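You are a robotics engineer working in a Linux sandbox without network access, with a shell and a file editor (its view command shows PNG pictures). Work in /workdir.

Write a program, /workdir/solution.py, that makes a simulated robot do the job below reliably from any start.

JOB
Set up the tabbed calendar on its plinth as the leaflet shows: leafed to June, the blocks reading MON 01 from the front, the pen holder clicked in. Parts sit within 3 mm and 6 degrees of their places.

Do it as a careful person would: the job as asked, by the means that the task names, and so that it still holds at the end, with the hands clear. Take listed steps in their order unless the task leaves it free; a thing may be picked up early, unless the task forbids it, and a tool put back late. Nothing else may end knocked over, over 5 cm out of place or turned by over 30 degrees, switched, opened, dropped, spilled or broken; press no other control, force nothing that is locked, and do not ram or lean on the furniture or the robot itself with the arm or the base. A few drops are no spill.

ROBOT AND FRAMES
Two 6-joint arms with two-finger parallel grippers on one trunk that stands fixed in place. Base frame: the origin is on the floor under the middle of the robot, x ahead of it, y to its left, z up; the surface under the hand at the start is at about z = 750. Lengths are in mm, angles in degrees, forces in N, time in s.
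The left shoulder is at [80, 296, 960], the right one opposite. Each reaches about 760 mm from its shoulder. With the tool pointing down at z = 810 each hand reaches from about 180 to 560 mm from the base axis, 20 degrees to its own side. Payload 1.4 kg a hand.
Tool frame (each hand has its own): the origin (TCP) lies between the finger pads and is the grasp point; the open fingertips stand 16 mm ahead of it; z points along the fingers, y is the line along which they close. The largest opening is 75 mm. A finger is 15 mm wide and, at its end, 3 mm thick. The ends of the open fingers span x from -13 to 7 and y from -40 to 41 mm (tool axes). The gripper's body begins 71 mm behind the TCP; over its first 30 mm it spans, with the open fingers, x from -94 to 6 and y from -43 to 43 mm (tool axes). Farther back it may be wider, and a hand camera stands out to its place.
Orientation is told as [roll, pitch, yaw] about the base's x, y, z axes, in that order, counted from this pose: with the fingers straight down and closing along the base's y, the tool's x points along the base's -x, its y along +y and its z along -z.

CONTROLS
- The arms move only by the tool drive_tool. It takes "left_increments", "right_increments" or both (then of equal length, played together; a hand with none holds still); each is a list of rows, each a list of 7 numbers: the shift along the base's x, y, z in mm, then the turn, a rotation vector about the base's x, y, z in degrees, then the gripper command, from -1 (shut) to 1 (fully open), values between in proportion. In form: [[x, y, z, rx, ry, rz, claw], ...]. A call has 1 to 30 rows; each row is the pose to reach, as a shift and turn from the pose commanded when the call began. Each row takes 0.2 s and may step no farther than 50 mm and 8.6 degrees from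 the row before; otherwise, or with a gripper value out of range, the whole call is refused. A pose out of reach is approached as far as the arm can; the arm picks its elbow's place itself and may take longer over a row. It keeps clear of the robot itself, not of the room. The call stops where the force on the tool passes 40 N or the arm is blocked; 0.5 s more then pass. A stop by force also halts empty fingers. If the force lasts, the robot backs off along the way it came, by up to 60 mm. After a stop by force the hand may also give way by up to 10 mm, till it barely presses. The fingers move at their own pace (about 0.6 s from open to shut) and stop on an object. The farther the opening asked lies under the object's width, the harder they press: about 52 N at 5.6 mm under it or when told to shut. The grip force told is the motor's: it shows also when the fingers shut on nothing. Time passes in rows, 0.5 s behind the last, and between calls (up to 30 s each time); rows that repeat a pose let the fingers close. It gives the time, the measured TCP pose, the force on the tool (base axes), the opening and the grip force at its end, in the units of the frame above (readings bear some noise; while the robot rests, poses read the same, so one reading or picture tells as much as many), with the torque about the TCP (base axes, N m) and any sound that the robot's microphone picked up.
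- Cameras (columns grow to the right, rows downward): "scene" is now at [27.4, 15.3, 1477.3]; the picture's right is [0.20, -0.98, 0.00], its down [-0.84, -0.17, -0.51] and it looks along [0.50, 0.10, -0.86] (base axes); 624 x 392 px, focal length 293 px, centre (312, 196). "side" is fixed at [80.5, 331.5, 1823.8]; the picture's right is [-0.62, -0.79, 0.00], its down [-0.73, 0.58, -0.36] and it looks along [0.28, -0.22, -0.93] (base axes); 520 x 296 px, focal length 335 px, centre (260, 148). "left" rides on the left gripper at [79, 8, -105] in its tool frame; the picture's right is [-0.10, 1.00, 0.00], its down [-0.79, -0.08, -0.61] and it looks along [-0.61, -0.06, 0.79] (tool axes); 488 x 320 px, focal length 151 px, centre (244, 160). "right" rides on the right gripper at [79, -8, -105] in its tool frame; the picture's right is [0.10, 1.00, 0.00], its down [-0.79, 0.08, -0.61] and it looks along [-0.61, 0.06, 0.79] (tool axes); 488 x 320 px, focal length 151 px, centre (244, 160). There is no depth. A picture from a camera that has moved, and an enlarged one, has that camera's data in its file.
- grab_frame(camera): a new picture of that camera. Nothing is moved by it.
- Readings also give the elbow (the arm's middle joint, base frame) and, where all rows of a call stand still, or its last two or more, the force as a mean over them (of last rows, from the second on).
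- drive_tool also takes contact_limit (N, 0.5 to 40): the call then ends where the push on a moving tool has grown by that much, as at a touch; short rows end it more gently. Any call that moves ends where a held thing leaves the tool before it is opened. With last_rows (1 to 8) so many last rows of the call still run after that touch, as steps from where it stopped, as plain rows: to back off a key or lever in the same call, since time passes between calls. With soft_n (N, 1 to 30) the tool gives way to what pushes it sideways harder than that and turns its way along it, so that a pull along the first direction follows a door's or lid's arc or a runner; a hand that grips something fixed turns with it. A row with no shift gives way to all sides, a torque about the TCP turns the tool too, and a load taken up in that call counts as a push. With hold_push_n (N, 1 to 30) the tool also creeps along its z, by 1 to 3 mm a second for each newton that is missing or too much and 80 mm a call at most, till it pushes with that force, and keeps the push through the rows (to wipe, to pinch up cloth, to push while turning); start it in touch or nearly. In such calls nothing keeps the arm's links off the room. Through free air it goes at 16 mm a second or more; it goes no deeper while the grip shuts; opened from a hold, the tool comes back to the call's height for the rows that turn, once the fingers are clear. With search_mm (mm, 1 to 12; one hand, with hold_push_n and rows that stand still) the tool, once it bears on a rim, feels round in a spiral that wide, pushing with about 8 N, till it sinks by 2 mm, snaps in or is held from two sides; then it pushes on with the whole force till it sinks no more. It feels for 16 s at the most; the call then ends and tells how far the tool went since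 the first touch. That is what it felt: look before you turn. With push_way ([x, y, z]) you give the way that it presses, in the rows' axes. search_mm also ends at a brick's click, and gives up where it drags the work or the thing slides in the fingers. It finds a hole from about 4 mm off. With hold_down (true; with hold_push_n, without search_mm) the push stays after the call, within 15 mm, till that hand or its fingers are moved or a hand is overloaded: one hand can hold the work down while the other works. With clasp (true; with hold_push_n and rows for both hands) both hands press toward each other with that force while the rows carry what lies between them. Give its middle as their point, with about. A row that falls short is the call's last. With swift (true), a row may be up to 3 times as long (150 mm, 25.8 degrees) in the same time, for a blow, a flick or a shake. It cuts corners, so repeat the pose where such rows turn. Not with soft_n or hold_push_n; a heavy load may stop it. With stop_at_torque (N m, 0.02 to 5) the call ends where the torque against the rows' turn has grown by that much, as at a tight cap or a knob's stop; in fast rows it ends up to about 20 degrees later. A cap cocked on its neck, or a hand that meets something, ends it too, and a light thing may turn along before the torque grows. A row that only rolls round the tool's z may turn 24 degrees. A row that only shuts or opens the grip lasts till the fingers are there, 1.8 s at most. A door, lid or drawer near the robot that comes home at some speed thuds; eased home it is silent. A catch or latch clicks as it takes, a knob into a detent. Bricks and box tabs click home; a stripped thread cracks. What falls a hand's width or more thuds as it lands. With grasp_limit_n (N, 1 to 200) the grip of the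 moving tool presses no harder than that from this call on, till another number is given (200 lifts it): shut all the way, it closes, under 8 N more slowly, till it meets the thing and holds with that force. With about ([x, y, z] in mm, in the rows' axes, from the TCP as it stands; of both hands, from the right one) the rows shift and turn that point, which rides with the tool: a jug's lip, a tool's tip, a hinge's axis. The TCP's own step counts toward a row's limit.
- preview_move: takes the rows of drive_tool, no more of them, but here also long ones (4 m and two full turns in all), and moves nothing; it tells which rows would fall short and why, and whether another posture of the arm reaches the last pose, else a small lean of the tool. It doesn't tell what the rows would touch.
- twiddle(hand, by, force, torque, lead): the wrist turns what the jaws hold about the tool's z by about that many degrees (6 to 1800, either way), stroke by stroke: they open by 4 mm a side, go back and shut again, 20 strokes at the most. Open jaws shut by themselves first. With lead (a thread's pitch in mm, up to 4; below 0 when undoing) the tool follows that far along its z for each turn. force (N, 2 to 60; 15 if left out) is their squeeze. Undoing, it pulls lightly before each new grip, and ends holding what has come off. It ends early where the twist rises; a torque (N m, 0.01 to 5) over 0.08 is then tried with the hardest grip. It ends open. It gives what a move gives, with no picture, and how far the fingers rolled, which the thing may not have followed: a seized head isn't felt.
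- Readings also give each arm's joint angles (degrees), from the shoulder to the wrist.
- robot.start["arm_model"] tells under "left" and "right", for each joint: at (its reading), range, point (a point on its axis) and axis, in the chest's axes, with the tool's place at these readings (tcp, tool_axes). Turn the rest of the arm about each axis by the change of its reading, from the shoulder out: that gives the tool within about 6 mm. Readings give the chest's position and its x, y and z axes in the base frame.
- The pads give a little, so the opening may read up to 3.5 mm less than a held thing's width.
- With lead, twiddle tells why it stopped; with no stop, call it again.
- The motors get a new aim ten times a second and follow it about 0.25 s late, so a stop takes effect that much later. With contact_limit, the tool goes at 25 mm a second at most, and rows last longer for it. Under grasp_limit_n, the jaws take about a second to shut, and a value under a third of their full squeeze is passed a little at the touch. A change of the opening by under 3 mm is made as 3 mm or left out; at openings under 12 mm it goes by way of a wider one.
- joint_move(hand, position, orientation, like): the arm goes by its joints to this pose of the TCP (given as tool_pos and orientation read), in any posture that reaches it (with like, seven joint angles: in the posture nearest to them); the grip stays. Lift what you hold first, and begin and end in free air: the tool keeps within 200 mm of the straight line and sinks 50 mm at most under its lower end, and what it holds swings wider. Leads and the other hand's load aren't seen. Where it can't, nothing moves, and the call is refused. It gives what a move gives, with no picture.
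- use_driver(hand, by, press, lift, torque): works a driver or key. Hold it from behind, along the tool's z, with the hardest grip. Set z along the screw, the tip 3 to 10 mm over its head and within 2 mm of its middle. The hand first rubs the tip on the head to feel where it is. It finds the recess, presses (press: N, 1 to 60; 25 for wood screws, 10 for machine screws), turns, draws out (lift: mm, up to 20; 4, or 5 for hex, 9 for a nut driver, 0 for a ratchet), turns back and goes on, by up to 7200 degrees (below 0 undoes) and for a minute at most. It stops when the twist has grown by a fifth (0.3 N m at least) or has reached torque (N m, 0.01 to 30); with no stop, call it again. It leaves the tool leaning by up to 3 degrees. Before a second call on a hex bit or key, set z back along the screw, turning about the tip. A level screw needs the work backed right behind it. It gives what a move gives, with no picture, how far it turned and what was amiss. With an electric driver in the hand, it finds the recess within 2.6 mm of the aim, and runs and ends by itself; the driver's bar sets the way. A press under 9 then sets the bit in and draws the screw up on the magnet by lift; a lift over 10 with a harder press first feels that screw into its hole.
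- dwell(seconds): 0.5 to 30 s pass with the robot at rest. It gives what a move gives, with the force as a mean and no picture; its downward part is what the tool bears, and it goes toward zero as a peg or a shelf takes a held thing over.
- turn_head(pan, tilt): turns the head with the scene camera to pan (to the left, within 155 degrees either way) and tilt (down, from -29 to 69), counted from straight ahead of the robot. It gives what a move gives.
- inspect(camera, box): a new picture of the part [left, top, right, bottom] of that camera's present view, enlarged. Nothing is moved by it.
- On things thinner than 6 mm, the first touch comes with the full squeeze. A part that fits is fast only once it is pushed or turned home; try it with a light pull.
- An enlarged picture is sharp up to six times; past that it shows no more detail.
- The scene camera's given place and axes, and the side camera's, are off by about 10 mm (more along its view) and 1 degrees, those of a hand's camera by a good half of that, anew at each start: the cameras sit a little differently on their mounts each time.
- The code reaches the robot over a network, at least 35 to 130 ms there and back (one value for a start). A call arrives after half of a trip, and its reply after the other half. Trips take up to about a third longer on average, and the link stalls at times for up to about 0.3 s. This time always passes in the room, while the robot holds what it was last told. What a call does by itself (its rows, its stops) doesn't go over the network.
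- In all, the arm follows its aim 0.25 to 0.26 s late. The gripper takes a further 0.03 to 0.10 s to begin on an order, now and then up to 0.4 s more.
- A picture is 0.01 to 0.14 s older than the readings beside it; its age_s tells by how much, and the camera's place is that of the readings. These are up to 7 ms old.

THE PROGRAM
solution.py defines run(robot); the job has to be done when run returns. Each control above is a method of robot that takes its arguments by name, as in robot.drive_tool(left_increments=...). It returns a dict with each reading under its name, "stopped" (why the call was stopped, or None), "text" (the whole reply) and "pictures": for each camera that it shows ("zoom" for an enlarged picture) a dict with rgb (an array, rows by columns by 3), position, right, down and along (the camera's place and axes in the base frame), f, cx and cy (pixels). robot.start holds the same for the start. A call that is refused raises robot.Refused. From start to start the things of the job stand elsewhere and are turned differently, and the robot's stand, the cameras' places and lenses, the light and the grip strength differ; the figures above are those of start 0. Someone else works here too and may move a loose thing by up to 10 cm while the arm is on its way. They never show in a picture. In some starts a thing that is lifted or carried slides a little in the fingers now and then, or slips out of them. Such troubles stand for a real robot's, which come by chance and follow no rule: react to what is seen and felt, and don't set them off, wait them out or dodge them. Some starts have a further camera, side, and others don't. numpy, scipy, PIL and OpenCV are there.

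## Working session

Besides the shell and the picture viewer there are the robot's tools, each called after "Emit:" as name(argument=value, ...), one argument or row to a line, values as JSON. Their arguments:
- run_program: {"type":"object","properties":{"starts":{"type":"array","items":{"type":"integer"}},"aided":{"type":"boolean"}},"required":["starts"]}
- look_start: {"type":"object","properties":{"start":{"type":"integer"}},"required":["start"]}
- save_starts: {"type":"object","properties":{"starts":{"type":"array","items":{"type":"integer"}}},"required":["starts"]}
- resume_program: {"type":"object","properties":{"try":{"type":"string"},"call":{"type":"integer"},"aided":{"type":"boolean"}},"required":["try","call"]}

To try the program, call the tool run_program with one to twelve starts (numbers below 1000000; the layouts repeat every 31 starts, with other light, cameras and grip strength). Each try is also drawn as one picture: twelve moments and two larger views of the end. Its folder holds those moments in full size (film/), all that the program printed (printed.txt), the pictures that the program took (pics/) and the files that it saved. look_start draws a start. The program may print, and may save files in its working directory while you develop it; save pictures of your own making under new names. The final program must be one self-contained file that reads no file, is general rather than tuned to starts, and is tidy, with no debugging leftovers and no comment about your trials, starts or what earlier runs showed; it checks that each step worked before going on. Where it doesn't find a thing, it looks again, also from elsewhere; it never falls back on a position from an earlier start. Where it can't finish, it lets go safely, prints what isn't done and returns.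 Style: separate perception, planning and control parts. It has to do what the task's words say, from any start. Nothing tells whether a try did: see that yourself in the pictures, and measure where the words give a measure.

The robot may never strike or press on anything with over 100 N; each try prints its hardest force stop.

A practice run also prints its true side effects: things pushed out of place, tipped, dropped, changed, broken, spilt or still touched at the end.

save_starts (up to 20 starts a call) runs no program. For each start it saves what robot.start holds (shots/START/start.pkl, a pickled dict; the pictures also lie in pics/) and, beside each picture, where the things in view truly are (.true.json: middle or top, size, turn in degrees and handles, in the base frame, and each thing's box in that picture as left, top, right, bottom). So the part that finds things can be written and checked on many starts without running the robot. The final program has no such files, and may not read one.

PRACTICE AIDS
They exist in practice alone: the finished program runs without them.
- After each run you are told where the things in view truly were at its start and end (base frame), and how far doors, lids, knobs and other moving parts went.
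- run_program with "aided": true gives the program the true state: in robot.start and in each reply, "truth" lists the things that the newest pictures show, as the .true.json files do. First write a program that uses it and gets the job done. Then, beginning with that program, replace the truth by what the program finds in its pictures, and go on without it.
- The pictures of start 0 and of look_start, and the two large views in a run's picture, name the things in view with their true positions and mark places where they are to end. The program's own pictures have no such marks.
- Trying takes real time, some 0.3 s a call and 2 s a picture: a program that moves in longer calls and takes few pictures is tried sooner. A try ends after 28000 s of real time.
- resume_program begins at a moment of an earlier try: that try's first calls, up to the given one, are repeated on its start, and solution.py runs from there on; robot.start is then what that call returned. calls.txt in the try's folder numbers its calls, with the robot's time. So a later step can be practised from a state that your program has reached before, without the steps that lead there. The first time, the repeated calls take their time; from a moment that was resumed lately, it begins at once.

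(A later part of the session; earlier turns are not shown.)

```bash
cd /workdir && cat src/plans.py
```

```text
from room import *
# ======================================================================
# Planning: where things stand, and how the hands take and move them
# ======================================================================


class Layout(Room):
    """The poses of the things on the desk, kept together with the room that they take up."""

    def __init__(self):
        super().__init__()
        self.poses, self.bases = {}, {}

    def __getitem__(self, name):
        return self.poses[name]

    def note(self, name, frame):
        """Notes a thing's pose; what stands on it moves along."""
        riders = {each: frame @ inverse(self[name]) @ self[each] for each, base in self.bases.items() if base == name}
        self.poses[name] = frame
        self.put(name, frame, *SHAPES[name])
        if name in SEATS:
            self.bases[name] = self.base_under(frame)
        elif name == "calendar" and tilt_of(frame) > 45:
            self.bases[name] = "plinth"
            self.add(name, frame @ BACK_BOARD, BACK_BOARD_BOX)
        elif name == "calendar":
            self.bases[name] = "pad"
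            self.put("riser", frame, *SHAPES["riser"])
        for each, moved in riders.items():
            self.note(each, moved)

    def note_taken(self, name):
        self.remove(name)
        self.bases.pop(name, None)

    def base_under(self, frame):
        for base in {"plinth", "rack"} & self.poses.keys():
            if (np.abs(place_of(inverse(self[base]) @ frame)) < np.subtract(SHAPES[base][0][1], 5))[:2].all():
                return base
        return "pad"

    def socket_of(self, name):
        """The rack or the plinth, if this is a rod that stands in its hole there; else None."""
        base = self.bases.get(name)
        if (name, base) not in SOCKETS:
            return None
        local = inverse(self[base] @ SOCKETS[name, base][0]) @ self[name]
        return base if length(local[:2, 3]) < 5 and tilt_of(local) < 15 else None

    def on_plinth(self, name):
        """A thing's pose in the plinth's frame."""
        return inverse(self["plinth"]) @ self[name]

    def corners(self, *names):
        """The corners of each box of these things."""
        return [transform(frame, box_corners(-half, half)) for name in names for frame, half in self.groups.get(name, ())]

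    def seat(self, name):
        return self["plinth"] @ SEATS[name]

    def note_pad(self, frame):
        """Also closes the desk round the pad: the leaflet behind it, and the odds and ends beside it."""
        self.poses["pad"] = frame
        self.put("desk", frame, ([-1500, -900, -700], [1500, 900, 0]))
        self.put("surroundings", frame, ([-1500, 205, 0], [1500, 900, 40]), ([500, -170, 0], [1500, 900, 45]),
                 ([-900, -70, 0], [-650, 900, 325]))
        self.put("leaflet", frame @ offset(0, 175, -5) @ pose(rx(-25)), ([-220, 0, 0], [270, 200, 340]))


def balls_of(name, grip, spacing=20):
    """A thing as balls in the tool frame, when the tool has this pose in the thing's frame."""
    return moved_balls(inverse(grip), np.concatenate([surface_balls(*box, spacing) for box in SHAPES[name]]))


def tent_balls(grip):
    """The same for the calendar with its back board swung out."""
    return np.r_[balls_of("calendar", grip), moved_balls(inverse(grip) @ BACK_BOARD, surface_balls(*BACK_BOARD_BOX, 20))]


def tip_at(rotation, place):
    return pose(rotation, place - rotation @ FINGERTIP)


FOOT_OPENING = 58.0
FOOT_POSTURES = [(slant, dip) for dip in (30, 35, 39, 43) for slant in (32, 24)]


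def foot_grip(slant, dip=0.0):
    """The left hand on the calendar's lower edge, coming so many degrees from its left and from above."""
    return tip_at(rz(25 - slant) @ rx(-dip) @ rz(-25) @ axes_from(Y, -Z), np.array([-80, FOOT + 19, -4.4]))


def foot_approach(slant, dip):
    """From the front, till the lower finger is under the edge that overhangs the riser; then up."""
    under = shifted(foot_grip(slant, dip), [0, 6 - 0.4 * dip, -23.5]) @ offset(y=-FOOT_OPENING / 2)
    return [shifted(under, way * rz(-slant) @ Y + up * Z) for way, up in ((-45, 60), (-28, 0), (0, 0), (15, 60), (15, 145))]


def ring_grip(x=22.0, y=-2.0, z=-1.0, slant=57.0, lean=35.0):
    """The right hand on the calendar's rings, coming from the right; x, y and z place its fingertips."""
    return tip_at(rx(lean) @ rz(-slant) @ axes_from(-Y, Z), np.array([x, y, z]))


RING_LOOKS = (ring_grip(20, -50, -3, 15, 85) @ offset(z=-150), ring_grip(125, -60, 85, 50))
RING_APPROACH = (ring_grip(55, 35, 60, 50), ring_grip(38, 40, 20), ring_grip(22, 25))


def handover_poses():
    """Poses of the calendar in which the left hand may offer it."""
    for roll, height, y, x, yaw in itertools.product((20, 35), (960, 1000), (50, 0, 100), (460, 420, 380), (-130, -140, -120)):
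        yield pose(rz(yaw) @ ry(roll), [x, y, height]) @ offset(y=85)


def leaf_pose(month, posture, angle, beside=0.0):
    """The shut fingers behind a month's tab, in the standing calendar's frame, with its leaf at this angle."""
    side = 1 - 2 * (month % 2)
    yaw, pitch = (np.interp(angle, (5, 80), ends) for ends in zip(posture, (30, 15)))
    rotation = STANDING[:3, :3].T @ axes_from(rz(-side * yaw) @ ry(-side * pitch) @ X * -side, side * Z)
    touch = [np.interp(angle, (0, 50, 90, 166), values)
             for values in ((4.5, 4.5, -22, -23), (0, 5 * side, 5 * side, 0), (-4, -4, -2, -2))]
    tab = rx(-angle) @ [side * (TAB_END - 1 + beside), tab_corners(month)[:, 1].mean(), 2]
    return pose(rotation, tab - rotation @ touch)


def leaf_stroke(month, posture):
    """The hand's poses for turning one leaf: ready, beside the tab, behind it, over the top and away."""
    behind = np.degrees(10 / tab_corners(month)[:, 1].mean())
    steps = [(22, 45), (behind, 28), *((angle, 0) for angle in np.r_[behind, 4:198:8]), (180, 45)]
    return [leaf_pose(month, posture, *step) for step in steps]


LEAF_POSTURES = [(yaw, pitch) for pitch in (22, 29, 36) for yaw in (35, 45, 25, 15)]


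def nudge_touches(way):
    """Poses of the shut fingers, in the standing calendar's frame, that touch it for a push along way."""
    spot = transform(STANDING, [-way[0] * HALF_WIDTH, -122, -1] if way[0] else [0, -150, FRONT_FACE])
    for pitch, yaw, side in itertools.product((25, 35, 45, 55), (0, 15, -15, 30, -30), [-way[0]] if way[0] else (1, -1)):
        sine, cosine = np.sin(np.radians(pitch)), np.cos(np.radians(pitch))
        rotation = axes_from(cosine * rz(yaw) @ way - sine * Z, side * Z)
        yield inverse(STANDING) @ tip_at(rotation, spot - 3 * sine * way)


def nudge_stroke(touch, way):
    """The hand's poses for such a push: ready, before the touch, and touching."""
    along = STANDING[:3, :3].T @ np.array([way, Z]).T
    return [shifted(touch, along @ step) for step in ((-55, 40), (-8, 0), (0, 0))]


def rib_grip(way, lean):
    """A fingertip in each of the plinth's grooves."""
    depth = RECESS_DEPTH - 8 * np.sin(np.radians(abs(lean)))
    return tip_at(ry(lean) @ rz(way) @ TOOL_DOWN, GROOVES.mean(0) * Y - depth * Z)


RIB_GRIPS = [rib_grip(way, lean) for lean in (0, 9, -9, 16, -16) for way in (0, 180)]


def plinth_ways(layout):
    """Ways to turn the plinth toward the robot, as lists of its poses; the fuller turns come first.

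    It is turned where it stands if there is room, else drawn from under the calendar and turned in the air.
    """
    start, pad = layout["plinth"], layout["pad"]
    body = balls_of("plinth", np.eye(4))
    askew = abs(wrap(yaw_of(start) - yaw_of(pad)))

    def free(frames):
        return all(min(layout.gaps(moved_balls(frame, body), ("plinth", "desk")).values()) > 6 for frame in frames)

    def raised(frame):
        """Up, and toward the robot where nothing stands in the way."""
        rises = ([shifted(frame, share * (62 * Z - back * pad[:3, 1])) for share in (0.1, 0.4, 0.7, 1)] for back in (35, 15, 0))
        return next(filter(free, rises), [None])[-1]

    slides = (shifted(start, right * pad[:3, 0]) for right in range(0, 70, 10))
    slid = next((frame for frame in slides if raised(frame) is not None), None)
    rise = None if slid is None else [shifted(start, 6 * Z), shifted(slid, 6 * Z), raised(slid)]
    for short, y, x, sign in itertools.product((0, 5, 20, 45, 80), (25, 5, -15, -40), (37, 15, 60), (1, -1)):
        end = pad @ pose(rz(sign * short), [x, y, PLINTH_TOP - PAD_TOP])
        if short < askew - 4 and free([end]):
            low = [shifted(nudged(start, share * difference(end, start)), 6 * Z) for share in np.linspace(0, 1, 7)]
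            if free(low[1:]):
                yield [*low, end]
            angle, above = wrap(yaw_of(end) - yaw_of(start)), raised(end)
            for whole in (angle, angle - 360 * np.sign(angle)) if rise and above is not None else ():
                turning = [pose(rz(yaw_of(start) + part), transform(pad, [35, min(y - 25, -15), 80])) for part in np.linspace(0, whole, 9)]
                yield [*rise, *turning, above, shifted(end, 6 * Z), end]


def plan_plinth_turn(layout, arms):
    """The arm, its grip and the plinth's poses on the way, or None."""
    def suits(arm, grip, frames):
        return arm.merit([frame @ grip for frame in frames], FULL_OPENING, ("plinth",), spare=3, gap=5) >= 1

    start = layout["plinth"]
    holds = [(arm, grip) for grip in RIB_GRIPS for arm in arms if suits(arm, grip, [start, shifted(start, 25 * Z)])]
    return next(((arm, grip, way) for way in plinth_ways(layout) for arm, grip in holds if suits(arm, grip, way[::-1])), None)


# Leafing draws the calendar to the left and to the front, so it is set down a little to the right and behind.
SETTING = offset(2.6, 0.6) @ STANDING
CALENDAR_FEET = np.array([[x, FOOT, -3] for x in (-70, 70)] + [transform(BACK_BOARD, [0, FOOT - HINGE[1], -3])])
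CALENDAR_WAIST = np.array([[x, FOOT / 2, 0] for x in (-50, 50)])


def setting_error(calendar, points):
    """How far (mm) these points of the calendar are from where it is to be set, given its pose in the plinth's frame."""
    return float(np.linalg.norm(transform(calendar, points) - transform(SETTING, points), axis=1).max())


def calendar_miss(calendar):
    """The shift that takes the calendar's middle to its place, given its pose in the plinth's frame."""
    return (transform(STANDING, CALENDAR_WAIST) - transform(calendar, CALENDAR_WAIST)).mean(0) * [1, 1, 0]


def in_grooves(calendar):
    return bool((np.abs(transform(calendar, CALENDAR_FEET) - transform(STANDING, CALENDAR_FEET)) < [7, 6, 2.6]).all())


LOW_THINGS = ("desk", "plinth", "rack", *BLOCK_SIZES)
BLOCK_GRIPS = [tip_at(axes_from(z, y), 1.5 * z) for axis in np.eye(3) for y in (axis, -axis)
               for z in turn(np.outer(range(0, 360, 15), y)) @ np.roll(axis, 1)]
BLOCK_TWISTS = [pose(rx(lean) @ rz(yaw), abs(lean) / 2.5 * Z) for lean in (0, 15, -15) for yaw in (0, 14, -14, 28, -28)]
BLOCK_STOPS = [pose(lying, 15 * Z) for lying in (np.eye(3), rx(90), rx(-90), ry(90), ry(-90))]
TAKING_SPARE, LEAVING_SPARE = 16.0, 6.0


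def hover_for(name):
    return 70.0 if name == "pen" else 45.0


def opening_for(name, grip, spare=0.0):
    return min(float(np.abs(grip[:3, 1]) @ PART_SIZES[name]) + spare, FULL_OPENING)


def grip_merit(pilot, name, frame, grip, spare):
    """As Pilot.merit, for taking or leaving a small part in this pose; an upright hand counts for more."""
    goal = frame @ grip
    tilt = angle_between(goal[:3, 2], -Z)
    if tilt > (52 if name in BLOCK_SIZES else 77) or abs(goal[2, 1]) > 0.45:
        return -9.0
    opening = opening_for(name, grip, spare)
    merit = pilot.merit([goal, shifted(goal, hover_for(name) * Z)], opening, (name, *LOW_THINGS), spare=22, gap=18)
    if merit > 0:
        merit = min(merit, pilot.clearance(pilot.hand.joints_for(goal), opening, (name,)) / 4)
    return merit * (1 - tilt / 200)


class Move:
    """How a small part is taken and where it goes.

    grip is the hand's pose in the part's frame, once the part is turned by twist where it stands:
    a round part is only thought so, a block is turned by the closing fingers. These come to it
    opened by spare more than its width. The part ends at the pose end in the frame of base, which
    is the plinth or the pad. dips lists the ways in which it can be felt into its seat.
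    """

    def __init__(self, name, arm, grip, twist, spare, base, end, dips=()):
        self.name, self.arm, self.grip, self.twist, self.spare = name, arm, grip, twist, spare
        self.base, self.end, self.dips = base, end, list(dips)


def twisted(frame, twist):
    return shifted(twist @ pose(frame), place_of(frame))


def resting_poses(layout, name, stances):
    """Poses in which a part may be put down on the pad for a new grip, in one of these stances after the other."""
    spots = transform(layout["pad"], [[x, y, 0] for x in range(-350, 400, 40) for y in range(-110, 60, 40)])
    radius = 75 if name == "pen" else 62
    free = [spot for spot in spots if min(layout.gaps(np.array([[*spot + 15 * Z, radius]]), (name, "desk")).values()) > 0]
    free.sort(key=lambda spot: length(spot - place_of(layout[name])) + 0.5 * abs(spot[0] - 400))
    for stance, spot, yaw in itertools.product(stances, free[:7:3], range(0, 360, 30)):
        yield pose(rz(yaw), spot) @ stance


def dip_poses(name, end, way):
    """A part's poses, in the plinth's frame, for feeling it into its seat by drawing it this way.

    It is tilted so that its foremost corner is lowest: over the seat, dipped in, drawn against the walls, and set upright.
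    """
    if name in BLOCK_SIZES:
        corner, slope, above = BLOCK_SIZES[name] / 2 * (way - Z), 4.3 / BLOCK_SIZES[name] * way, 0
    else:
        corner, slope, above = PEG_RADIUS * way, 0.26 * way, PEG_LENGTH / 2 + 0.5
    tilted, home = turn(np.degrees(np.cross(Z, slope))), place_of(end) + corner + above * Z
    return [pose(rotation @ end[:3, :3], home + ahead * unit(way) + up * Z - rotation @ corner)
            for rotation, ahead, up in ((tilted, -7, 11), (tilted, -7, 0.5), (tilted, 5, 0), (np.eye(3), 3.5, 0))]


def drawing_way(dip):
    return unit((place_of(dip[2]) - place_of(dip[1])) * [1, 1, 0])


def lowest_height(name, frame):
    if name == "holder":
        return float(frame[2, 3] - PEG_RADIUS * length(frame[:2, 2]))
    return float(transform(frame, box_corners(*SHAPES[name][0]))[:, 2].min())


def plan_dips(layout, arm, name, end, grip):
    """The ways in which a part can be felt into its seat in this grip. The holder is held best across the pads."""
    across = unit((end @ grip)[:3, 1] * [1, 1, 0])
    across *= -np.sign(across @ [-0.3, 1, 0])
    ways = np.array([[-1, -1, 0], [1, -1, 0], [-1, 1, 0], [1, 1, 0]]) if name in BLOCK_SIZES else [
        rz(angle) @ across for angle in (0, 180, 90, -90)]
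    for dip in (dip_poses(name, end, way) for way in ways):
        if all(grip_merit(arm, name, layout["plinth"] @ frame, grip, 0) > 0.2 for frame in dip[1:3]):
            yield dip


def in_a_pocket(frame):
    return any(length(place_of(frame) - place_of(SEATS[name])) < 5 for name in POCKETS)


def plan_block_move(layout, arms, name):
    """A block's next move: into its pocket, or onto the pad where no one grip does for both ends."""
    def usable(frame, holds, spare, least):
        merits = {(arm, k): grip_merit(arm, name, frame, BLOCK_GRIPS[k], spare) for arm, k in holds}
        return {hold: merit for hold, merit in merits.items() if merit > least}

    def shared(first, second):
        return max((hold for hold in first if hold in second), key=lambda hold: min(first[hold], second[hold]), default=None)

    every = list(itertools.product(arms, range(len(BLOCK_GRIPS))))
    seating = usable(layout.seat(name), every, LEAVING_SPARE, 0)
    seating = {(arm, k): merit for (arm, k), merit in seating.items()
               if any(plan_dips(layout, arm, name, SEATS[name], BLOCK_GRIPS[k]))}
    twists = BLOCK_TWISTS[:1] if in_a_pocket(layout.on_plinth(name)) else BLOCK_TWISTS
    for least, twist in itertools.product((0.35, 0.0), twists):
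        spare = TAKING_SPARE + 0.4 * length(rotvec_of(twist))
        end = {hold: merit for hold, merit in seating.items() if merit > least}
        start = end and usable(twisted(layout[name], twist), every, spare, least)
        if hold := shared(start, end):
            arm, grip = hold[0], BLOCK_GRIPS[hold[1]]
            return Move(name, arm, grip, twist, spare, "plinth", SEATS[name], plan_dips(layout, arm, name, SEATS[name], grip))
        for stop in resting_poses(layout, name, BLOCK_STOPS[:3] if name == "weekday" else BLOCK_STOPS) if start else ():
            hold = shared(start, usable(stop, start, TAKING_SPARE, least))
            if hold and (tilt_of(layout[name]) - tilt_of(stop) > 45 or usable(stop, end, TAKING_SPARE, least)):
                return Move(name, hold[0], BLOCK_GRIPS[hold[1]], twist, spare, "pad", inverse(layout["pad"]) @ stop)
    return None


def has_fallen(name, frame):
    return name in ROD_SIZES and tilt_of(frame) > 45


def upright_rod_grips(name):
    turns = [ry(tilt) @ TOOL_DOWN for tilt in (0, -8, -15, -22, -30, -37, -45, 15, 30, 45)]
    return [pose(each, {"holder": 33, "pen": 92}[name] * Z - each @ [-4, 0, 4]) for each in turns]


def fallen_rod_grips(name):
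    """Grips whose fingertips stop just short of what the rod lies on. The holder is also taken by its ends."""
    heights, depth = {"holder": ((33, 45), 7.5), "pen": ((85, 115, 45), 3.0)}[name]
    grips = [tip_at(ry(side * tilt) @ TOOL_DOWN, height * Z - side * (depth - 8 * abs(np.cos(np.radians(tilt)))) * X)
             for height in heights for tilt in (50, 60, 75, 90, 110, 130) for side in (-1, 1)]
    return grips + [tip_at(axes_from(X, side * Z), 28 * Z + depth * X) for side in (-1, 1) if name == "holder"]


def plan_rod_move(layout, arms, name):
    """The next move of the holder or the pen. An upright hand sees and holds them best.

    A fallen holder is stood up on the pad first. Where no one grip does for both ends, a rod is laid down anew.
    """
    def usable(frame, holds, least=0.0):
        """For each hold that will do, its best twists with their merits."""
        twists = [pose(turn(angle * frame[:3, 2])) for angle in range(0, 360, 15)]
        merits = {(arm, k): np.array([grip_merit(arm, name, twisted(frame, twist), grips[k], spare) for twist in twists])
                  for arm, k in holds}
        return {hold: [(twists[i], each[i]) for i in np.argsort(-each)[:6] if each[i] > least]
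                for hold, each in merits.items() if each.max() > least}

    def moves_to(base, frame):
        options = []
        for (arm, k), ends in usable(frame, start).items():
            twist, first = start[arm, k][0]
            for last, second in ends:
                move = Move(name, arm, grips[k], twist, spare, base, inverse(layout[base]) @ twisted(frame, last))
                options.append((min(first, second, 0.4) + tilt_of(move.end @ move.grip) / 150, move))
        return [move for _, move in sorted(options, key=lambda each: -each[0])]

    fallen = has_fallen(name, layout[name])
    grips, spare = (fallen_rod_grips(name), 13) if fallen else (upright_rod_grips(name), 24)
    every = list(itertools.product(arms, range(len(grips))))
    start = usable(layout[name], every)
    stand = next(resting_poses(layout, name, [np.eye(4)]), None) if fallen and name == "holder" else None
    base, goal = ("plinth", layout.seat(name)) if stand is None else ("pad", stand)
    for move in moves_to(base, goal):
        plugged = (name, base) == ("holder", "plinth")
        move.dips = list(plan_dips(layout, move.arm, name, move.end, move.grip)) if plugged else []
        if move.dips or not plugged:
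            return move
    ends = usable(goal, every, 0.25) if fallen and start else {}
    stops = [(max(each[0][1] for each in found.values()), stop) for stop in resting_poses(layout, name, STANCES[name][:1])
             if (found := usable(stop, ends))]
    return next((move for _, stop in sorted(stops, key=lambda each: -each[0]) for move in moves_to("pad", stop)), None)


def sits_in_seat(name, frame):
    """Whether a part, given in the plinth's frame, is where it belongs. The pen leans as it will."""
    shift, angle = {"holder": (5, 3.5), "pen": (6, 9)}.get(name, (3.2, 6.5))
    turned = length(rotvec_of(frame)) if name in BLOCK_SIZES else tilt_of(frame)
    return length(place_of(frame) - place_of(SEATS[name])) < shift and turned < angle
```

```bash
cd /workdir && cat src/survey.py; cat dev/mock.py dev/wrap.py dev/drops.py
```

```text
from cell import *
# ======================================================================
# Perception: finding the things on the desk
# ======================================================================
HEAD_TURNS = ((4, 56), (22, 52), (-14, 52))
DESK_REGION = box_corners([-490, -215, 0], [520, 235, 0])
TOPS = {"rack": PAD_TOP + 34, "plinth": PLINTH_TOP - 1, "pad": PAD_TOP}
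STANDING_HEIGHTS = {"plinth": PLINTH_TOP, "calendar": 795.0, "rack": PAD_TOP, **dict.fromkeys(BLOCK_SIZES, PAD_TOP + 15)}


def desk_white(view):
    """The colour of the bare desk, which is the lightest large thing in view."""
    points = Patch.GRID[::2, ::2] + PAD_TOP * Z
    colours = view.colours(points)[view.shows(view.project(points))]
    low, high = np.percentile(colours.sum(1), (80, 96))
    return np.median(colours[(colours.sum(1) >= low) & (colours.sum(1) <= high)], 0)


def pad_white(view, pad):
    """The same colour, reckoned from that of the pad; None if too little of the pad shows."""
    points = transform(pad, [[x, y, 0] for x in range(-410, 420, 20) for y in range(-140, 150, 20)])
    logs = np.log(view.colours(points)[view.shows(view.project(points))] + 1)
    if len(logs) < 20:
        return None
    commonest = logs[(cdist(logs, logs) < 0.15).sum(1).argmax()]
    red, blue, brightness = PATCHES["pad"].tone
    return np.exp(commonest - [red, 0, blue] + (red + blue) / 3 - brightness)


class Survey:
    """Keeps the layout up to date from what the cameras show."""

    def __init__(self, head, layout):
        self.head, self.layout, self.turns = head, layout, itertools.cycle(HEAD_TURNS)
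        self.earlier, self.front, self.tabs, self.month = {}, None, None, 0

    # ---- the desk as a whole ----

    def level_head(self, seen, height):
        """Corrects the head's pose from a thing that lies level at this height. Gives that thing's pose."""
        level = turned_about(seen, turn(np.degrees(np.cross(seen[:3, 2], Z))), place_of(self.head.pose))
        level = slid_along_sight(level, self.head.pose, height - level[2, 3])
        self.head.pose = level @ inverse(seen) @ self.head.pose
        return level

    def find_pad(self):
        """Turns the head to the desk pad and levels the head's pose on it. Tells whether it was found."""
        for _ in HEAD_TURNS:
            view = self.head.turn(*next(self.turns))
            spots = (spot @ pose(rz(180 * (spot[0, 1] < 0))) for spot in PATCHES["pad"].spots(view, PAD_TOP, desk_white(view), 2))
            for spot, reach in itertools.product(spots, (50, 110)):
                for guess in sweep_poses(view, PAD_EDGES, spot, reach, range(-16, 17, 4))[:2]:
                    fit = locate(view, PAD_EDGES, guess, (15, 15, 15, 1.2, 1.2, 1.5), 0.75)
                    pad = self.head.sight(PAD_EDGES, fit.frame, (5, 5, 5, 1, 1, 1), 0.75) if fit.support > 0.8 else None
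                    if pad is not None:
                        self.layout.note_pad(self.level_head(pad, PAD_TOP))
                        return True
        return False

    def blockers(self, name, camera, point=None, besides=None):
        """The corners of the things that may hide one at this point, or anywhere on the desk, from a camera."""
        bases = {self.layout.bases.get(name), "riser" if name == "calendar" else None}
        others = {"calendar", "riser", "rack", *SEATS} - {name, besides} - bases
        eye = place_of(camera.pose)
        return [corners for corners in self.layout.corners(*others) if point is None or name in ("plinth", "rack")
                or length(corners.mean(0) - eye) < length(point - eye)]

    def view_of(self, camera, name, model, guess, doubt):
        return camera.look_for(model, guess, doubt, self.blockers(name, camera, place_of(guess)))

    def on_desk(self, points):
        local = transform(inverse(self.layout["pad"]), points)[..., :2]
        return ((local > DESK_REGION[0, :2] + 25) & (local < DESK_REGION[-1, :2] - 25)).all(-1)

    def desk_view(self, camera):
        return camera.look(transform(self.layout["pad"], DESK_REGION), 0)

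    def resting_at(self, view, pixel, name, stance):
        """The pose of a loose part in this stance whose middle shows at this pixel."""
        height = transform(stance, EDGES[name].middle)[2]
        for base, top in TOPS.items():
            foot = offset(*view.on_level(pixel, top + height) - height * Z)
            if base in ("pad", self.layout.base_under(foot)):
                return foot @ stance

    def spots(self, camera, name):
        """Poses near which a thing may be, going by its colour."""
        patch, view = PATCHES[name], self.desk_view(camera)
        for corners in self.blockers(name, camera) + self.layout.corners("leaflet"):
            view.hide(corners, 0)
        white = pad_white(view, self.layout["pad"])
        for spot in () if white is None else patch.spots(view, STANDING_HEIGHTS[name], white, 4, self.on_desk):
            pixel = view.project(transform(spot, -patch.middle))
            yield self.resting_at(view, pixel, name, STANCES[name][0]) if name in BLOCK_SIZES else spot

    def remember_desk(self, name):
        """Keeps a view of the desk from before a loose part is first taken."""
        if name not in self.earlier:
            self.earlier[name] = self.desk_view(self.head)
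            for corners in self.layout.corners(name):
                self.earlier[name].hide(corners, 0)

    def changes(self, name):
        """Poses near which a loose part may be, going by what has changed since then."""
        view = self.desk_view(self.head)
        frames = [self.resting_at(view, pixel, name, STANCES[name][0]) for pixel in changed_places(view, self.earlier[name])]
        return [frame for frame in frames if self.on_desk(transform(frame, EDGES[name].middle))][:4]

    def candidates(self, camera, name, guess, doubt, rough):
        """A view of where a loose part may be, and the poses to try: near a rough guess, the best ones of each stance."""
        size, models = PART_SIZES[name].max(), [each[name] for each in (EDGES, GLARING_EDGES) if name in each]
        view = self.view_of(camera, name, EDGES[name], guess, doubt + rough * size / 4)
        if not rough:
            return view, [guess]
        pixel, reach = view.project(transform(guess, EDGES[name].middle)), 11 + size / 6
        starts = [self.resting_at(view, pixel, name, stance) for stance in STANCES[name]]
        yaws = np.arange(0, 90 if np.ptp(PART_SIZES[name]) == 0 else 180, 7.5)
        return view, [sweep_poses(view, model, frame, reach / 3, (-3, 0, 3))[0] for start, model in itertools.product(starts, models)
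                      for frame in sweep_poses(view, model, start, reach, yaws)[:2]]

    # ---- one thing near a guess ----

    def sight_large(self, camera, name, guess, rough):
        """The pose of the plinth, the lying calendar or the rack, or None. A rough guess is a spot of its colour."""
        doubt = camera.doubt_at(place_of(guess)) + [5, 5, 0, 0, 0, 3]
        guesses = [guess @ pose(rz(way)) @ offset(*-PATCHES[name].middle) for way in (0, 180)] if rough else [guess]
        for guess in sorted(guesses, key=lambda each: -each[:3, 0] @ self.layout["pad"][:3, 0]):
            view = self.view_of(camera, name, EDGES[name], guess, doubt + 6 * rough)
            guess = sweep_poses(view, EDGES[name], guess, 25, range(-12, 13, 3))[0] if rough else guess
            fit = locate(view, EDGES[name], guess, doubt, 0.55)
            if fit.support > 0.5 and fit.count > 16:
                return fit.frame if name == "calendar" else levelled(fit.frame, STANDING_HEIGHTS[name])
        return None

    def sight_block(self, camera, name, guess, rough=False):
        """A block's pose, or None."""
        doubt = camera.doubt_at(place_of(guess)) + [2, 2, 0.3, 3, 3, 4]
        floor = PLINTH_TOP + 1.5 if self.layout.base_under(guess) == "plinth" else 0
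        view, guesses = self.candidates(camera, name, guess, doubt, rough)
        fits = [(fit.support + reading / 3, fit.frame) for fit, reading in (locate_block(view, name, each, doubt, floor) for each in guesses)
                if fit.count > 12 and fit.support > (0.55 if reading > CLEAR_READING else 0.7 + 0.1 * rough)]
        return max(fits, key=lambda each: each[0])[1] if fits else None

    def sight_base(self, camera, base):
        """The pose of the rack or the plinth as this camera sees it, or None."""
        guess = self.layout[base]
        model = FINE_PLINTH_EDGES if base == "plinth" else EDGES[base]
        return camera.sight(model, guess, camera.doubt_at(place_of(guess)), 0.5, self.blockers(base, camera))

    def sight_socketed(self, camera, name, base, frame):
        """The pose of the holder or the pen in the rack or on the plinth, which has this pose; or None."""
        place, sunk, play = SOCKETS[name, base]
        guess = frame @ place
        return camera.sight(EDGES[name].above(guess, guess[2, 3] + sunk), guess, play, 0.5)

    def sight_rod(self, camera, name, guess, rough=False):
        """The pose of the holder or the pen where it is in no hole, or None."""
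        doubt = 2 * camera.doubt_at(place_of(guess)) + [2, 2, 0, 1, 1, 3]
        view, guesses = self.candidates(camera, name, guess, doubt, rough)
        fit = max((locate(view, EDGES[name], each, doubt) for each in guesses), key=lambda each: each.count * each.support ** 2)
        return fit.frame if fit.count > 16 and fit.support > 0.55 + 0.05 * rough else None

    # ---- one thing, wherever it is ----

    def guesses(self, camera, name):
        """Poses at which to look for a thing, each with whether it is a rough one."""
        if name in self.layout.poses and (name not in ROD_SIZES or name in self.layout.bases and not self.layout.socket_of(name)):
            yield self.layout[name], False
        if name in self.earlier and camera is self.head:
            yield from ((guess, True) for guess in self.changes(name))
        if name in PATCHES:
            yield from ((guess, True) for guess in self.spots(camera, name))

    def find(self, name, camera):
        """Looks for a thing where it was, then all over the desk. Tells whether it was found."""
        if name in ROD_SIZES and self.find_socketed(name, camera):
            return True
        sight = self.sight_block if name in BLOCK_SIZES else self.sight_rod if name in ROD_SIZES else self.sight_large
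        for guess, rough in self.guesses(camera, name):
            frame = sight(camera, name, guess, rough)
            if frame is not None:
                near_by = camera is not self.head and name in BLOCK_SIZES and self.layout.base_under(frame) == "plinth"
                self.layout.note(name, self.seated_pose(camera, name, frame) if near_by else frame)
                return True
        return False

    def seated_pose(self, camera, name, frame):
        """A block's pose on the plinth, freed of the errors of the hand that saw it."""
        seen = self.sight_base(camera, "plinth")
        if seen is None:
            return frame
        seated = slid_along_sight(frame, camera.pose, SEATS[name][2, 3] - (inverse(seen) @ frame)[2, 3])
        return self.layout["plinth"] @ inverse(seen) @ seated

    def find_socketed(self, name, camera):
        for base in sorted(("rack", "plinth"), key=lambda each: each != self.layout.bases.get(name, "rack")):
            if camera is self.head:
                seen = self.layout[base] if self.find(base, camera) else None
            else:
                seen = self.sight_base(camera, base) if base in self.layout.poses else None
            frame = None if seen is None else self.sight_socketed(camera, name, base, seen)
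            if frame is not None:
                self.layout.note(name, self.layout[base] @ inverse(seen) @ frame)
                return True
        return False

    def sight_part(self, camera, name):
        """A small part's pose as a hand sees it from near by, or None."""
        base = self.layout.socket_of(name)
        if base is None:
            return (self.sight_block if name in BLOCK_SIZES else self.sight_rod)(camera, name, self.layout[name])
        seen = self.sight_base(camera, base)
        if seen is not None and (name, base) == ("holder", "plinth"):
            return seen @ self.layout.on_plinth(name)
        return None if seen is None else self.sight_socketed(camera, name, base, seen)

    def sight_plinth_past(self, camera, name, held, guess, doubt):
        """The plinth's pose as a hand sees it past the part that it holds in this pose, or None."""
        model, besides = (PLINTH_WITH_HOLDER, "holder") if name == "pen" else (FINE_PLINTH_EDGES, None)
        hidden = [transform(held, box_corners(*SHAPES[name][-1])), *self.blockers("plinth", camera, besides=besides)]
        return camera.sight(model, guess, doubt, 0.5, hidden, fewest=9)

    # ---- the calendar ----

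    def learn_print(self):
        """Takes down the print on the lying calendar, by which it is then known from any side."""
        view = self.head.look(transform(self.layout["calendar"], box_corners(*CALENDAR_BOX)), 12)
        frame = locate(view, EDGES["calendar"], self.layout["calendar"], (4, 4, 2, 1, 1, 2), 0.55).frame
        self.front = printed_calendar(view, frame, 0)
        self.tabs, self.month = self.front.prints[:12], 0

    def watch_calendar(self, camera, calendar):
        """The pose of the carried calendar in the plinth's frame as a hand sees the two, or None; and its spread."""
        plinth = self.layout["plinth"]
        view = camera.look(np.r_[transform(plinth, PLINTH_CORNERS), transform(calendar, TENT_CORNERS)], 14)
        front = locate(view, self.front, calendar, (8, 8, 8, 2, 2, 2), 0.6)
        spread = spread_of(view, front.frame)
        view.hide(transform(front.frame, TENT_CORNERS))
        base = locate(view, EDGES["plinth"], plinth, camera.doubt_at(place_of(plinth)))
        return (inverse(base.frame) @ front.frame if front.support > 0.5 and base.support > 0.55 else None), spread

    def inspect_calendar(self):
        """Measures the standing calendar and its plinth, and reads the month off the first tab in front.

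        Tells whether both were seen.
        """
        plinth, calendar = self.layout["plinth"], self.layout["calendar"]
        view = self.head.look(np.r_[transform(plinth, PLINTH_CORNERS), transform(calendar, TENT_CORNERS)], 10)
        model = calendar_edges(JUNE)
        model.prints = self.tabs[JUNE:]
        front = locate(view, model, calendar, (6, 6, 2, 2, 2, 3)).frame
        in_front = [month for month in range(12) if tab_shows(view, self.tabs, front, month)]
        if len(in_front) <= 3:
            return False
        if in_front[0] != self.month:
            self.month, self.front = in_front[0], printed_calendar(view, front, in_front[0])
        for corners in [transform(front, TENT_CORNERS), *self.layout.corners(*SEATS)]:
            view.hide(corners)
        base = locate(view, EDGES["plinth"], plinth, (5, 5, 0.3, 0.1, 0.1, 2))
        if base.support > 0.5:
            self.layout.note("plinth", levelled(base.frame, PLINTH_TOP))
            self.layout.note("calendar", front)
        return base.support > 0.5
"""./py dev/mock.py START... : dry run of solution.py on a kinematic robot; every fit returns its guess."""
import sys,os,pickle,runpy,json,time
os.makedirs('/tmp/runs/mock',exist_ok=True);os.chdir('/tmp/runs/mock')
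for f in os.listdir('.'): os.remove(f)
sys.path[:0]=['/workdir/src','/workdir/dev']
import vision
vision.locate=lambda view,model,guess,*a,**k: vision.Fit(guess,1.0,100,vision.np.zeros(6))
from lab3 import *
import lab3
from offroom import truths
lab3.snap=lambda *a,**k:None
import job,survey,offroom
survey.tab_shows=lambda view,prints,frame,month: month>=getattr(job,'MONTH',0)
survey.spread_of=lambda *a:28.0
survey.locate_block=lambda view,name,guess,*a:(vision.Fit(guess,1.0,100,None),1)
_tl=Job.turn_leaf
def turn_leaf(s):
    _tl(s);job.MONTH+=1
    if job.MONTH==5: s.layout.note('calendar',s.layout['plinth']@offset(*[(-3,0),(3,0),(0,-3)][s.link.robot.n%3])@STANDING)
Job.turn_leaf=turn_leaf
_nu=Job.nudge_calendar
def nudge_calendar(s): _nu(s);s.layout.note('calendar',s.layout['plinth']@STANDING)
Job.nudge_calendar=nudge_calendar
def find_pad(s):
    offroom.fill(s.layout,s.head.link.robot.start['truth'])
    for k in SEATS:
        if k not in s.layout.poses: s.layout.note(k,s.layout['pad']@offset(330,178,10))
        s.layout.note(k,s.layout[k])
    return True
Survey.find_pad=find_pad
Survey.find=lambda s,n,c:True
Arm.holds=lambda *a,**k:True
class Mock:
    class Refused(Exception): pass
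    mock=1
    def __init__(s,n):
        s.start=pickle.load(open(f'/workdir/shots/{n}/start.pkl','rb'));s.start['truth']=truths(n);s._n=1;s.n=n
        s.link=Link(s);s.h={k:Hand(s.link,k) for k in('left','right')};s.q={k:h.joints for k,h in s.h.items()};s.aim={k:h.aim for k,h in s.h.items()};s.r=s.link.readings
    def reply(s,**k):
        s._n+=1;return dict(s.r,stopped=None,heard='snap',**k)
    def grab_frame(s,camera): return s.reply()
    def inspect(s,camera,box): return s.reply(pictures={'zoom':s.start['pictures'][camera]})
    def turn_head(s,pan,tilt): return s.reply()
    def dwell(s,seconds): return s.reply()
    def joint_move(s,**k): return s.reply()
    def drive_tool(s,**a):
        for k,h in s.h.items():
            rows=a.get(k+'_increments')
            if rows:
                json.dumps(a);R=np.array(rows);D=np.diff(np.r_[np.zeros((1,7)),R],axis=0)
                assert len(R)<=30 and np.linalg.norm(D[:,:3],axis=1).max()<=50 and abs(R[:,6]).max()<=1
                for row in R:
                    g=nudged(s.aim[k],row);q,_=h.chain.solve(g,s.q[k]);s.q[k]=np.clip(s.q[k],q-h.DEAD_BAND,q+h.DEAD_BAND)
                s.aim[k]=g;T=h.chain.forward(s.q[k]);s.r[k+'_tool_pos']=T[:3,3];s.r[k+'_orientation']=Rotation.from_matrix(T[:3,:3]@TOOL_DOWN).as_euler('xyz',degrees=True)
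                s.r[k+'_joint angles']=np.insert(s.q[k],2,0);s.r[k+'_gripper_width']=(R[-1,6]+1)*37.5;s.r['clock']=round(s.r['clock']+.2*len(R)+.6,1)
        return s.reply()
lab3.MOCK=True
for n in sys.argv[1:]:
    job.MONTH=0;t=time.time();m=Mock(int(n));runpy.run_path('/workdir/solution.py')['run'](m);print('mock',n,'clock',m.r['clock'],'calls',m._n,f'cpu {time.time()-t:.0f}')
import sys; sys.path.insert(0,'/workdir/dev')
from lab3 import *
from lab3 import *
import lab3,survey as _survey
def hook(names,seed=0):
    todo=set(names);carry=Job.carry_to
    def carry_to(j,arm,name,goal,pace):
        if name not in todo: return carry(j,arm,name,goal,pace)
        todo.discard(name);hand=arm.hand;rng=np.random.default_rng([seed,int(j.link.readings['clock']*10)])
        def follow(path,**o):
            del hand.follow
            k=int(rng.uniform(0.1,0.9)*len(path));hand.follow(path[:k+1],learn=False)
            hand.claw=min(1,2*(hand.opening+25)/75-1);hand.follow((path[k+1:]+path[-1:]*3)[:3],learn=False);hand.open_to(0);hand.open_to(0)
            log('## DROPPED',name,k,len(path),'call',j.link.robot._n-1);return False
        hand.follow=follow
        return carry(j,arm,name,goal,pace)
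    Job.carry_to=carry_to
def watch():
    cp=_survey.changed_places
    def changed_places(view,before):
        r=cp(view,before);snap(view,tag='changes',before=before.rgb.astype(np.uint8));log(f' [{lab3._n[0]}] changes',np.array(r).round().tolist());return r
    _survey.changed_places=changed_places
    seat=Job.seat
    def seat2(j,name):
        f=j.layout[name];mid=transform(f,PART_SIZES[name][2]/2*Z*(name in ROD_SIZES));key={'weekday':'weekday block','holder':'pen holder','pen':'desk pen'}.get(name,'date cube')
        t=min((t for t in j.link.readings.get('truth',[]) if t['name']==key),key=lambda t:length(t['centre']-mid),default=None)
        if t and not any(a.carries for a in j.arms): log('## at',name,transform(inverse(j.layout['plinth']),mid).round(),'err',mid-t['centre'],'tilt',round(tilt_of(f)),t.get('tilt',0))
        return seat(j,name)
    Job.seat=seat2;seat2.__name__='seat'
    grasp=Job.grasp
    def grasp2(j,m):
        log('## move',m.name,m.arm.name[0],'grip',round(-np.sign(m.grip[0,2])*(180-tilt_of(m.grip))),'tool',round(180-tilt_of(twisted(j.layout[m.name],m.twist)@m.grip)),'to',m.base,round(tilt_of(m.end)));return grasp(j,m)
    Job.grasp=grasp2
    st=Job.is_seated
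    def is_seated(j,name):
        DUMP[0]=1;return st(j,name)
    Job.is_seated=is_seated
```

```bash
cd /workdir && cat dev/lab3.py; ./rs; time ./py dev/mock.py 14 12 2>&1 | tail -30
```

```text
import sys; sys.path.insert(0,'/workdir/src'); sys.path.insert(0,'/workdir/dev')
import pickle,os,time,traceback
import job as _job,cell as _cell,eyes as _eyes,vision as _vision,arms as _arms
from job import *
np.set_printoptions(precision=1,suppress=True,linewidth=200)
LOG=open('log.txt','a') if '/runs/' in os.getcwd() else sys.stdout
def log(*a,**k): print(*a,file=LOG,flush=True,**k)
def truth(link,name,k=0):
    t=[t for t in link.readings.get('truth',[]) if t['name']==name]
    return t[k] if len(t)>k else None
def tr(link,*names):
    for t in link.readings.get('truth',[]):
        if any(n in t['name'] for n in names): log('   T',t['name'],t['centre'],t.get('yaw',''),t.get('tilt',''),t.get('now',''))
def draw(view,pairs,scale=1.5):
    im=cv2.resize(view.rgb.astype(np.uint8)[:,:,::-1],None,fx=scale,fy=scale,interpolation=cv2.INTER_CUBIC)
    for model,T in pairs:
        _,px,_,_=edge_pieces(view,model,T)
        for a,b in px: cv2.line(im,tuple(((a*scale-.5)*16).astype(int)),tuple(((b*scale-.5)*16).astype(int)),(0,255,0),1,cv2.LINE_AA,4)
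    return im
_n=[0];DUMP=[0]
def snap(view,*pairs,tag='',**more):
    _n[0]+=1;cv2.imwrite(f'dbg_{_n[0]:03d}_{tag}.jpg',draw(view,pairs))
    pickle.dump(dict(rgb=view.rgb.astype(np.uint8),f=view.focal,cx=view.centre[0],cy=view.centre[1],camera=view.camera,free=view.free,**more),open(f'view_{_n[0]:03d}.pkl','wb'))
def load_view(path):
    d=pickle.load(open(path,'rb'));v=View(d,d['camera']);v.free=d['free'];return v,d
_locate=_vision.locate
def traced(view,model,guess,doubt,*a,**k):
    fit=_locate(view,model,guess,doubt,*a,**k);f=sys._getframe(1);who=f.f_code.co_name
    while who in('sight','locate_block'): f=f.f_back;who=f.f_code.co_name
    if 'name' in f.f_locals: who+='_'+str(f.f_locals['name'])
    if DUMP[0] or fit.support<0.5: snap(view,(model,fit.frame),tag=who,guess=guess,frame=fit.frame,doubt=doubt)
    else: _n[0]+=1
    log(f' [{_n[0]}]',who,round(fit.support,2),fit.count,difference(fit.frame,guess),'sp',fit.spread[:3]);return fit
if '/runs/' in os.getcwd():
    for m in list(sys.modules.values()):
        if getattr(m,'locate',None) is _locate: m.locate=traced
    _send=Hand.send
    def send(s,aims,**o):
        r=_send(s,aims,**o)
        if s.halted: log('  HALT',s.name,s.halted,s.link.readings.get(s.halted,''),s.joints)
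        return r
    Hand.send=send
def save(j,name):
    r=j.link.robot;j.link.robot=None;j.link.readings.pop('pictures',None);pickle.dump(j,open(name+'.pkl','wb'));j.link.robot=r
def load(robot,path):
    j=pickle.load(open(path,'rb'));j.link.robot=robot;j.link.readings.update(robot.start);return j
if '/runs/' in os.getcwd():
    TRACE=open('trace.txt','a');_call=Link.call
    def call(s,control,**a):
        r=_call(s,control,**a)
        if control not in('inspect','grab_frame'):
            h='left' if 'left_increments' in a else 'right';R=s.readings;f=sys._getframe(1);names=[]
            while f and len(names)<6:
                if f.f_code.co_name not in('send','follow','run','<module>'): names.append(f.f_code.co_name)
                if f.f_code.co_name=='run': break
                f=f.f_back
            print(s.robot._n-1,R['clock'],h[0],len(a.get(h+'_increments',[])),'/'.join(names[:3][::-1]),R[h+'_tool_pos'],R[h+'_orientation'],'w',R[h+'_gripper_width'],R[h+'_grip_force'],'F',R[h+'_force'],r.get('stopped') or '',r.get('heard',''),*[f'{k}:{r[k]}' for k in r if k not in s.robot.start and k not in('stopped','text','pictures','truth','heard') and 'allow' not in k and 'mean' not in k],file=TRACE,flush=True)
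        return r
    Link.call=call
    _settle=Hand.settle
    def settle(s,goal,point=None,*a,**k):
        r=_settle(s,goal,point,*a,**k);c=offset(*(FINGERTIP if point is None else point));print('   settled',r,difference(goal@c,s.pose@c),file=TRACE,flush=True);return r
    Hand.settle=settle
if '/runs/' in os.getcwd():
    JL=open('joints.txt','a');_send2=Hand.send
    def send2(s,aims,**o):
        q0=s.joints;r=_send2(s,aims,**o);q=s.joints;a=s.chain.solve(s.aim,q)[0];b=s.chain.solve(aims[-2],q)[0] if len(aims)>1 else q0
        print(s.link.robot._n-1,int(s.name=='left'),len(aims),int(r),round(s.opening,1),*np.r_[q0,q,a,b,s.leads.ravel()].round(3),file=JL,flush=True);return r
    Hand.send=send2

TRUE={'tabbed calendar':(-17.6,11.3,82.8),'weekday block':place_of(SEATS['weekday']),'pen holder':place_of(SEATS['holder'])+[0,0,28],'desk pen':place_of(SEATS['pen'])+[0,0,67]}
def true_state(j):
    T=j.link.readings.get('truth',[]);p=[t for t in T if t['name']=='calendar plinth'];out=[]
    if not p: return ''
    P=pose(rz(p[0]['yaw']),np.array(p[0]['centre'])+[0,0,9])
    for t in T:
        if t['name'] in TRUE or t['name']=='date cube':
            c=transform(inverse(P),t['centre']);d=min((c-g for g in([TRUE[t['name']]] if t['name'] in TRUE else[place_of(SEATS[k]) for k in('white','red')])),key=length)
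            if length(d)<40: out.append(f"{t['name'].split()[-1][:4]}{d} {wrap(t['yaw']-p[0]['yaw']):.0f}/{t.get('tilt',0):.0f}")
    return ' '.join(out)
if '/runs/' in os.getcwd():
    _ach=Job.achieve;_k=[0]
    def nm(f): return f.__name__ if hasattr(f,'__name__') else f.func.__name__+'_'+f.args[0]
    def ach(j,is_done,attempt,tries):
        def w(f,check):
            def g():
                try: r=f()
                except Trouble as e:
                    log('## TROUBLE',nm(f),e,'call',j.link.robot._n-1,'t',j.link.readings['clock'],[round(a.hand.opening,1) for a in j.arms])
                    for a in j.arms:
                        if not a.parked: snap(a.camera.look(),tag='trouble_'+a.name)
                    snap(j.survey.head.look(),tag='trouble_head',truth=j.link.readings.get('truth'));raise
                k=f.args[0] if hasattr(f,'args') else 'calendar' if 'plinth'==j.layout.bases.get('calendar') else None
                m=difference(j.layout.on_plinth(k),SEATS.get(k,STANDING)) if check and k else ''
                if check and k=='calendar': m=f"{-calendar_miss(j.layout.on_plinth(k))} m{j.survey.month}"
                log('##',nm(f),r,m,'call',j.link.robot._n-1,'t',j.link.readings['clock'],true_state(j) if check else '')
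                if check: save(j,f'state_{j.link.robot._n-1}')
                return r
            return g
        return _ach(j,w(is_done,1),w(attempt,0),tries)
    Job.achieve=ach
def resume(robot,path):
    j=load(robot,path);undone=j.do();j.withdraw();print(undone);return j
def true_of(j,name):
    T=j.link.readings.get('truth',[]);p=[t for t in T if t['name']=='calendar plinth']
    key={'weekday':'weekday block','holder':'pen holder','pen':'desk pen'}.get(name,'date cube')
    if not p: return None
    P=pose(rz(p[0]['yaw']),np.array(p[0]['centre'])+[0,0,9]);c=[(transform(inverse(P),t['centre']),t) for t in T if t['name']==key]
    if not c: return None
    c,t=min(c,key=lambda e:length((e[0]-place_of(SEATS[name]))[:2]));return c,wrap(t['yaw']-p[0]['yaw']),t.get('tilt',0)
if '/runs/' in os.getcwd():
    _bring=Job.bring
    def bring(j,move,near):
        base=_bring(j,move,near);t=true_of(j,move.name)
        if t and move.base=='plinth':
            b=inverse(base)@move.arm.hand.pose@inverse(j.grip);mid={'holder':28,'pen':67}.get(move.name,0)
            log('## hover',move.name,move.arm.name,'true-believed',t[0]-transform(b,[0,0,mid]),'tilt',t[2],round(tilt_of(b)),'toolz',(inverse(base)@move.arm.hand.pose)[:3,2],'grip',difference(j.grip,move.grip),'call',j.link.robot._n-1)
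            j.base_seen=base;save(j,f'hover_{j.link.robot._n-1}')
        return base
    Job.bring=bring
    _press=Hand.press
    def press(s,goal,force,rows=1):
        r=_press(s,goal,force,rows);j=sys._getframe(1).f_locals.get('self');t=isinstance(j,Job) and true_of(j,j.move.name)
        if t: print('   pressed',np.array(force),'off goal',difference(s.pose,goal),'true',t[0]-place_of(SEATS[j.move.name]),t[1:],file=TRACE,flush=True)
        return r
    Hand.press=press
if '/runs/' in os.getcwd():
    _touch=Job.touch_plinth
    def touch_plinth(j,move,near):
        base=_touch(j,move,near);t=true_of(j,move.name)
        if t: log('## touched true-believed',t[0]-transform(inverse(base)@move.arm.hand.pose@inverse(j.grip),[0,0,28]),'shift',place_of(base)-place_of(j.base_seen),'call',j.link.robot._n-1)
        return base
    Job.touch_plinth=touch_plinth
The calendar is set up.
mock 14 clock 401.4 calls 303 cpu 17
The calendar is set up.
mock 12 clock 453.6 calls 338 cpu 26
real	0m44.157s
user	0m43.213s
sys	0m0.929s
```

```bash
cd /workdir && ls runs | tail -22; du -sh runs; d=$(ls runs | grep '^062' | grep 44); echo $d; ./tr $d 47 80
```

```text
055_start7
056_start10
057_start13
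058_start14
059_start16
060_start4
061_start31
061_start36
062_start32
062_start33
062_start34
062_start35
062_start37
062_start38
062_start39
062_start40
062_start42
062_start44
063_start41
063_start43
063_start45
063_start46
2.4G	runs
062_start44
51 58.5 l 7 lift_calendar/go [319.5, 277.8, 947.4] [9.6, -17.6, -31.2] w 75.0 0.1 F [2.0, 1.3, 0.4] 
53 60.2 l 1 lift_calendar/open_to [319.5, 277.7, 947.4] [9.5, -17.6, -31.3] w 58.1 0.1 F [1.6, 0.3, 1.5] 
54 64.2 l 17 lift_calendar/go [276.3, 357.6, 863.0] [-48.9, 17.0, 64.3] w 58.1 0.0 F [0.5, 2.2, 1.3] 
56 66.2 l 3 close_in/glide [284.1, 350.8, 800.6] [-48.4, 17.1, 64.6] w 58.1 0.0 F [-0.9, 0.4, 1.0] 
57 67.0 l 1 settle/settle [285.2, 352.4, 800.1] [-48.3, 16.9, 64.9] w 58.1 0.1 F [0.8, 2.0, -2.2] 
 settled True [0.7 -0.1 0.6 0. -0.1 -0.3]
58 68.2 l 3 close_in/glide [308.9, 336.2, 799.3] [-48.4, 16.8, 64.2] w 58.1 0.1 F [-1.2, 0.4, 2.7] 
 settled True [0.5 1. 0.4 -0.1 0.1 0.2]
59 69.7 l 1 lift_calendar/open_to [309.4, 334.4, 800.1] [-48.8, 17.4, 64.3] w 0.0 39.8 F [-0.3, 0.7, 0.9] 
60 72.2 l 9 lift_calendar/glide [325.3, 323.5, 947.2] [-48.7, 17.1, 64.2] w 0.0 40.0 F [-0.8, 0.0, -3.6] 
63 73.3 l 1 let_go/relax [325.3, 323.4, 947.2] [-48.7, 17.1, 64.2] w 0.0 39.9 F [1.1, 1.4, 0.2] 
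64 74.1 l 1 let_go/open_to [325.3, 323.5, 947.2] [-48.7, 17.1, 64.2] w 0.0 39.8 F [0.0, 0.6, 0.2] 
65 75.3 l 3 let_go/glide [295.8, 349.0, 977.8] [-48.6, 16.8, 64.3] w 0.0 40.0 F [0.9, -2.5, -1.4] 
66 78.6 l 13 park/go [266.3, 480.9, 1011.9] [-0.8, -0.3, -0.6] w 0.0 40.2 F [-4.6, -2.7, -3.9] 
70 81.4 l 7 lift_calendar/go [344.0, 273.0, 950.4] [9.6, -17.9, -40.6] w 0.0 40.2 F [0.2, 0.8, 0.4] 
72 83.3 l 1 lift_calendar/open_to [342.8, 273.1, 950.1] [9.4, -18.0, -40.4] w 58.1 0.0 F [3.1, -0.8, 1.2] 
73 87.4 l 17 lift_calendar/go [312.3, 358.8, 864.8] [-56.6, 14.4, 52.9] w 58.1 0.0 F [1.3, 0.8, 1.8] 
75 89.1 l 3 close_in/glide [319.5, 349.2, 802.3] [-56.3, 14.9, 53.1] w 58.1 0.1 F [-0.7, -1.3, 1.9] 
 settled True [1.4 1.4 -0.5 0.3 -0.2 0.2]
76 90.3 l 3 close_in/glide [341.1, 330.7, 799.7] [-56.4, 14.9, 53.1] w 58.1 0.0 F [0.2, 2.0, -0.8] 
 settled True [0.5 1.1 1.1 0.3 -0.1 0.1]
77 92.0 l 1 lift_calendar/open_to [351.8, 326.5, 829.2] [-65.5, 16.0, 50.5] w 4.8 51.9 F [2.7, 0.3, 4.2] 
78 94.2 l 8 lift_calendar/glide [355.3, 321.4, 938.9] [-54.3, 14.5, 54.1] w 3.7 52.0 F [0.4, 0.0, -4.8] 
79 97.7 l 14 hand_over/go [459.6, 159.2, 982.2] [-78.0, -15.6, 16.3] w 3.7 52.5 F [-5.6, -0.6, -1.2] 
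80 98.5 l 1 settle/settle [457.0, 159.8, 987.9] [-79.6, -16.3, 15.2] w 3.7 51.7 F [-2.4, -1.2, -3.3] 
 settled True [1.7 -0.8 2.2 0.2 -0.5 -0. ]
```

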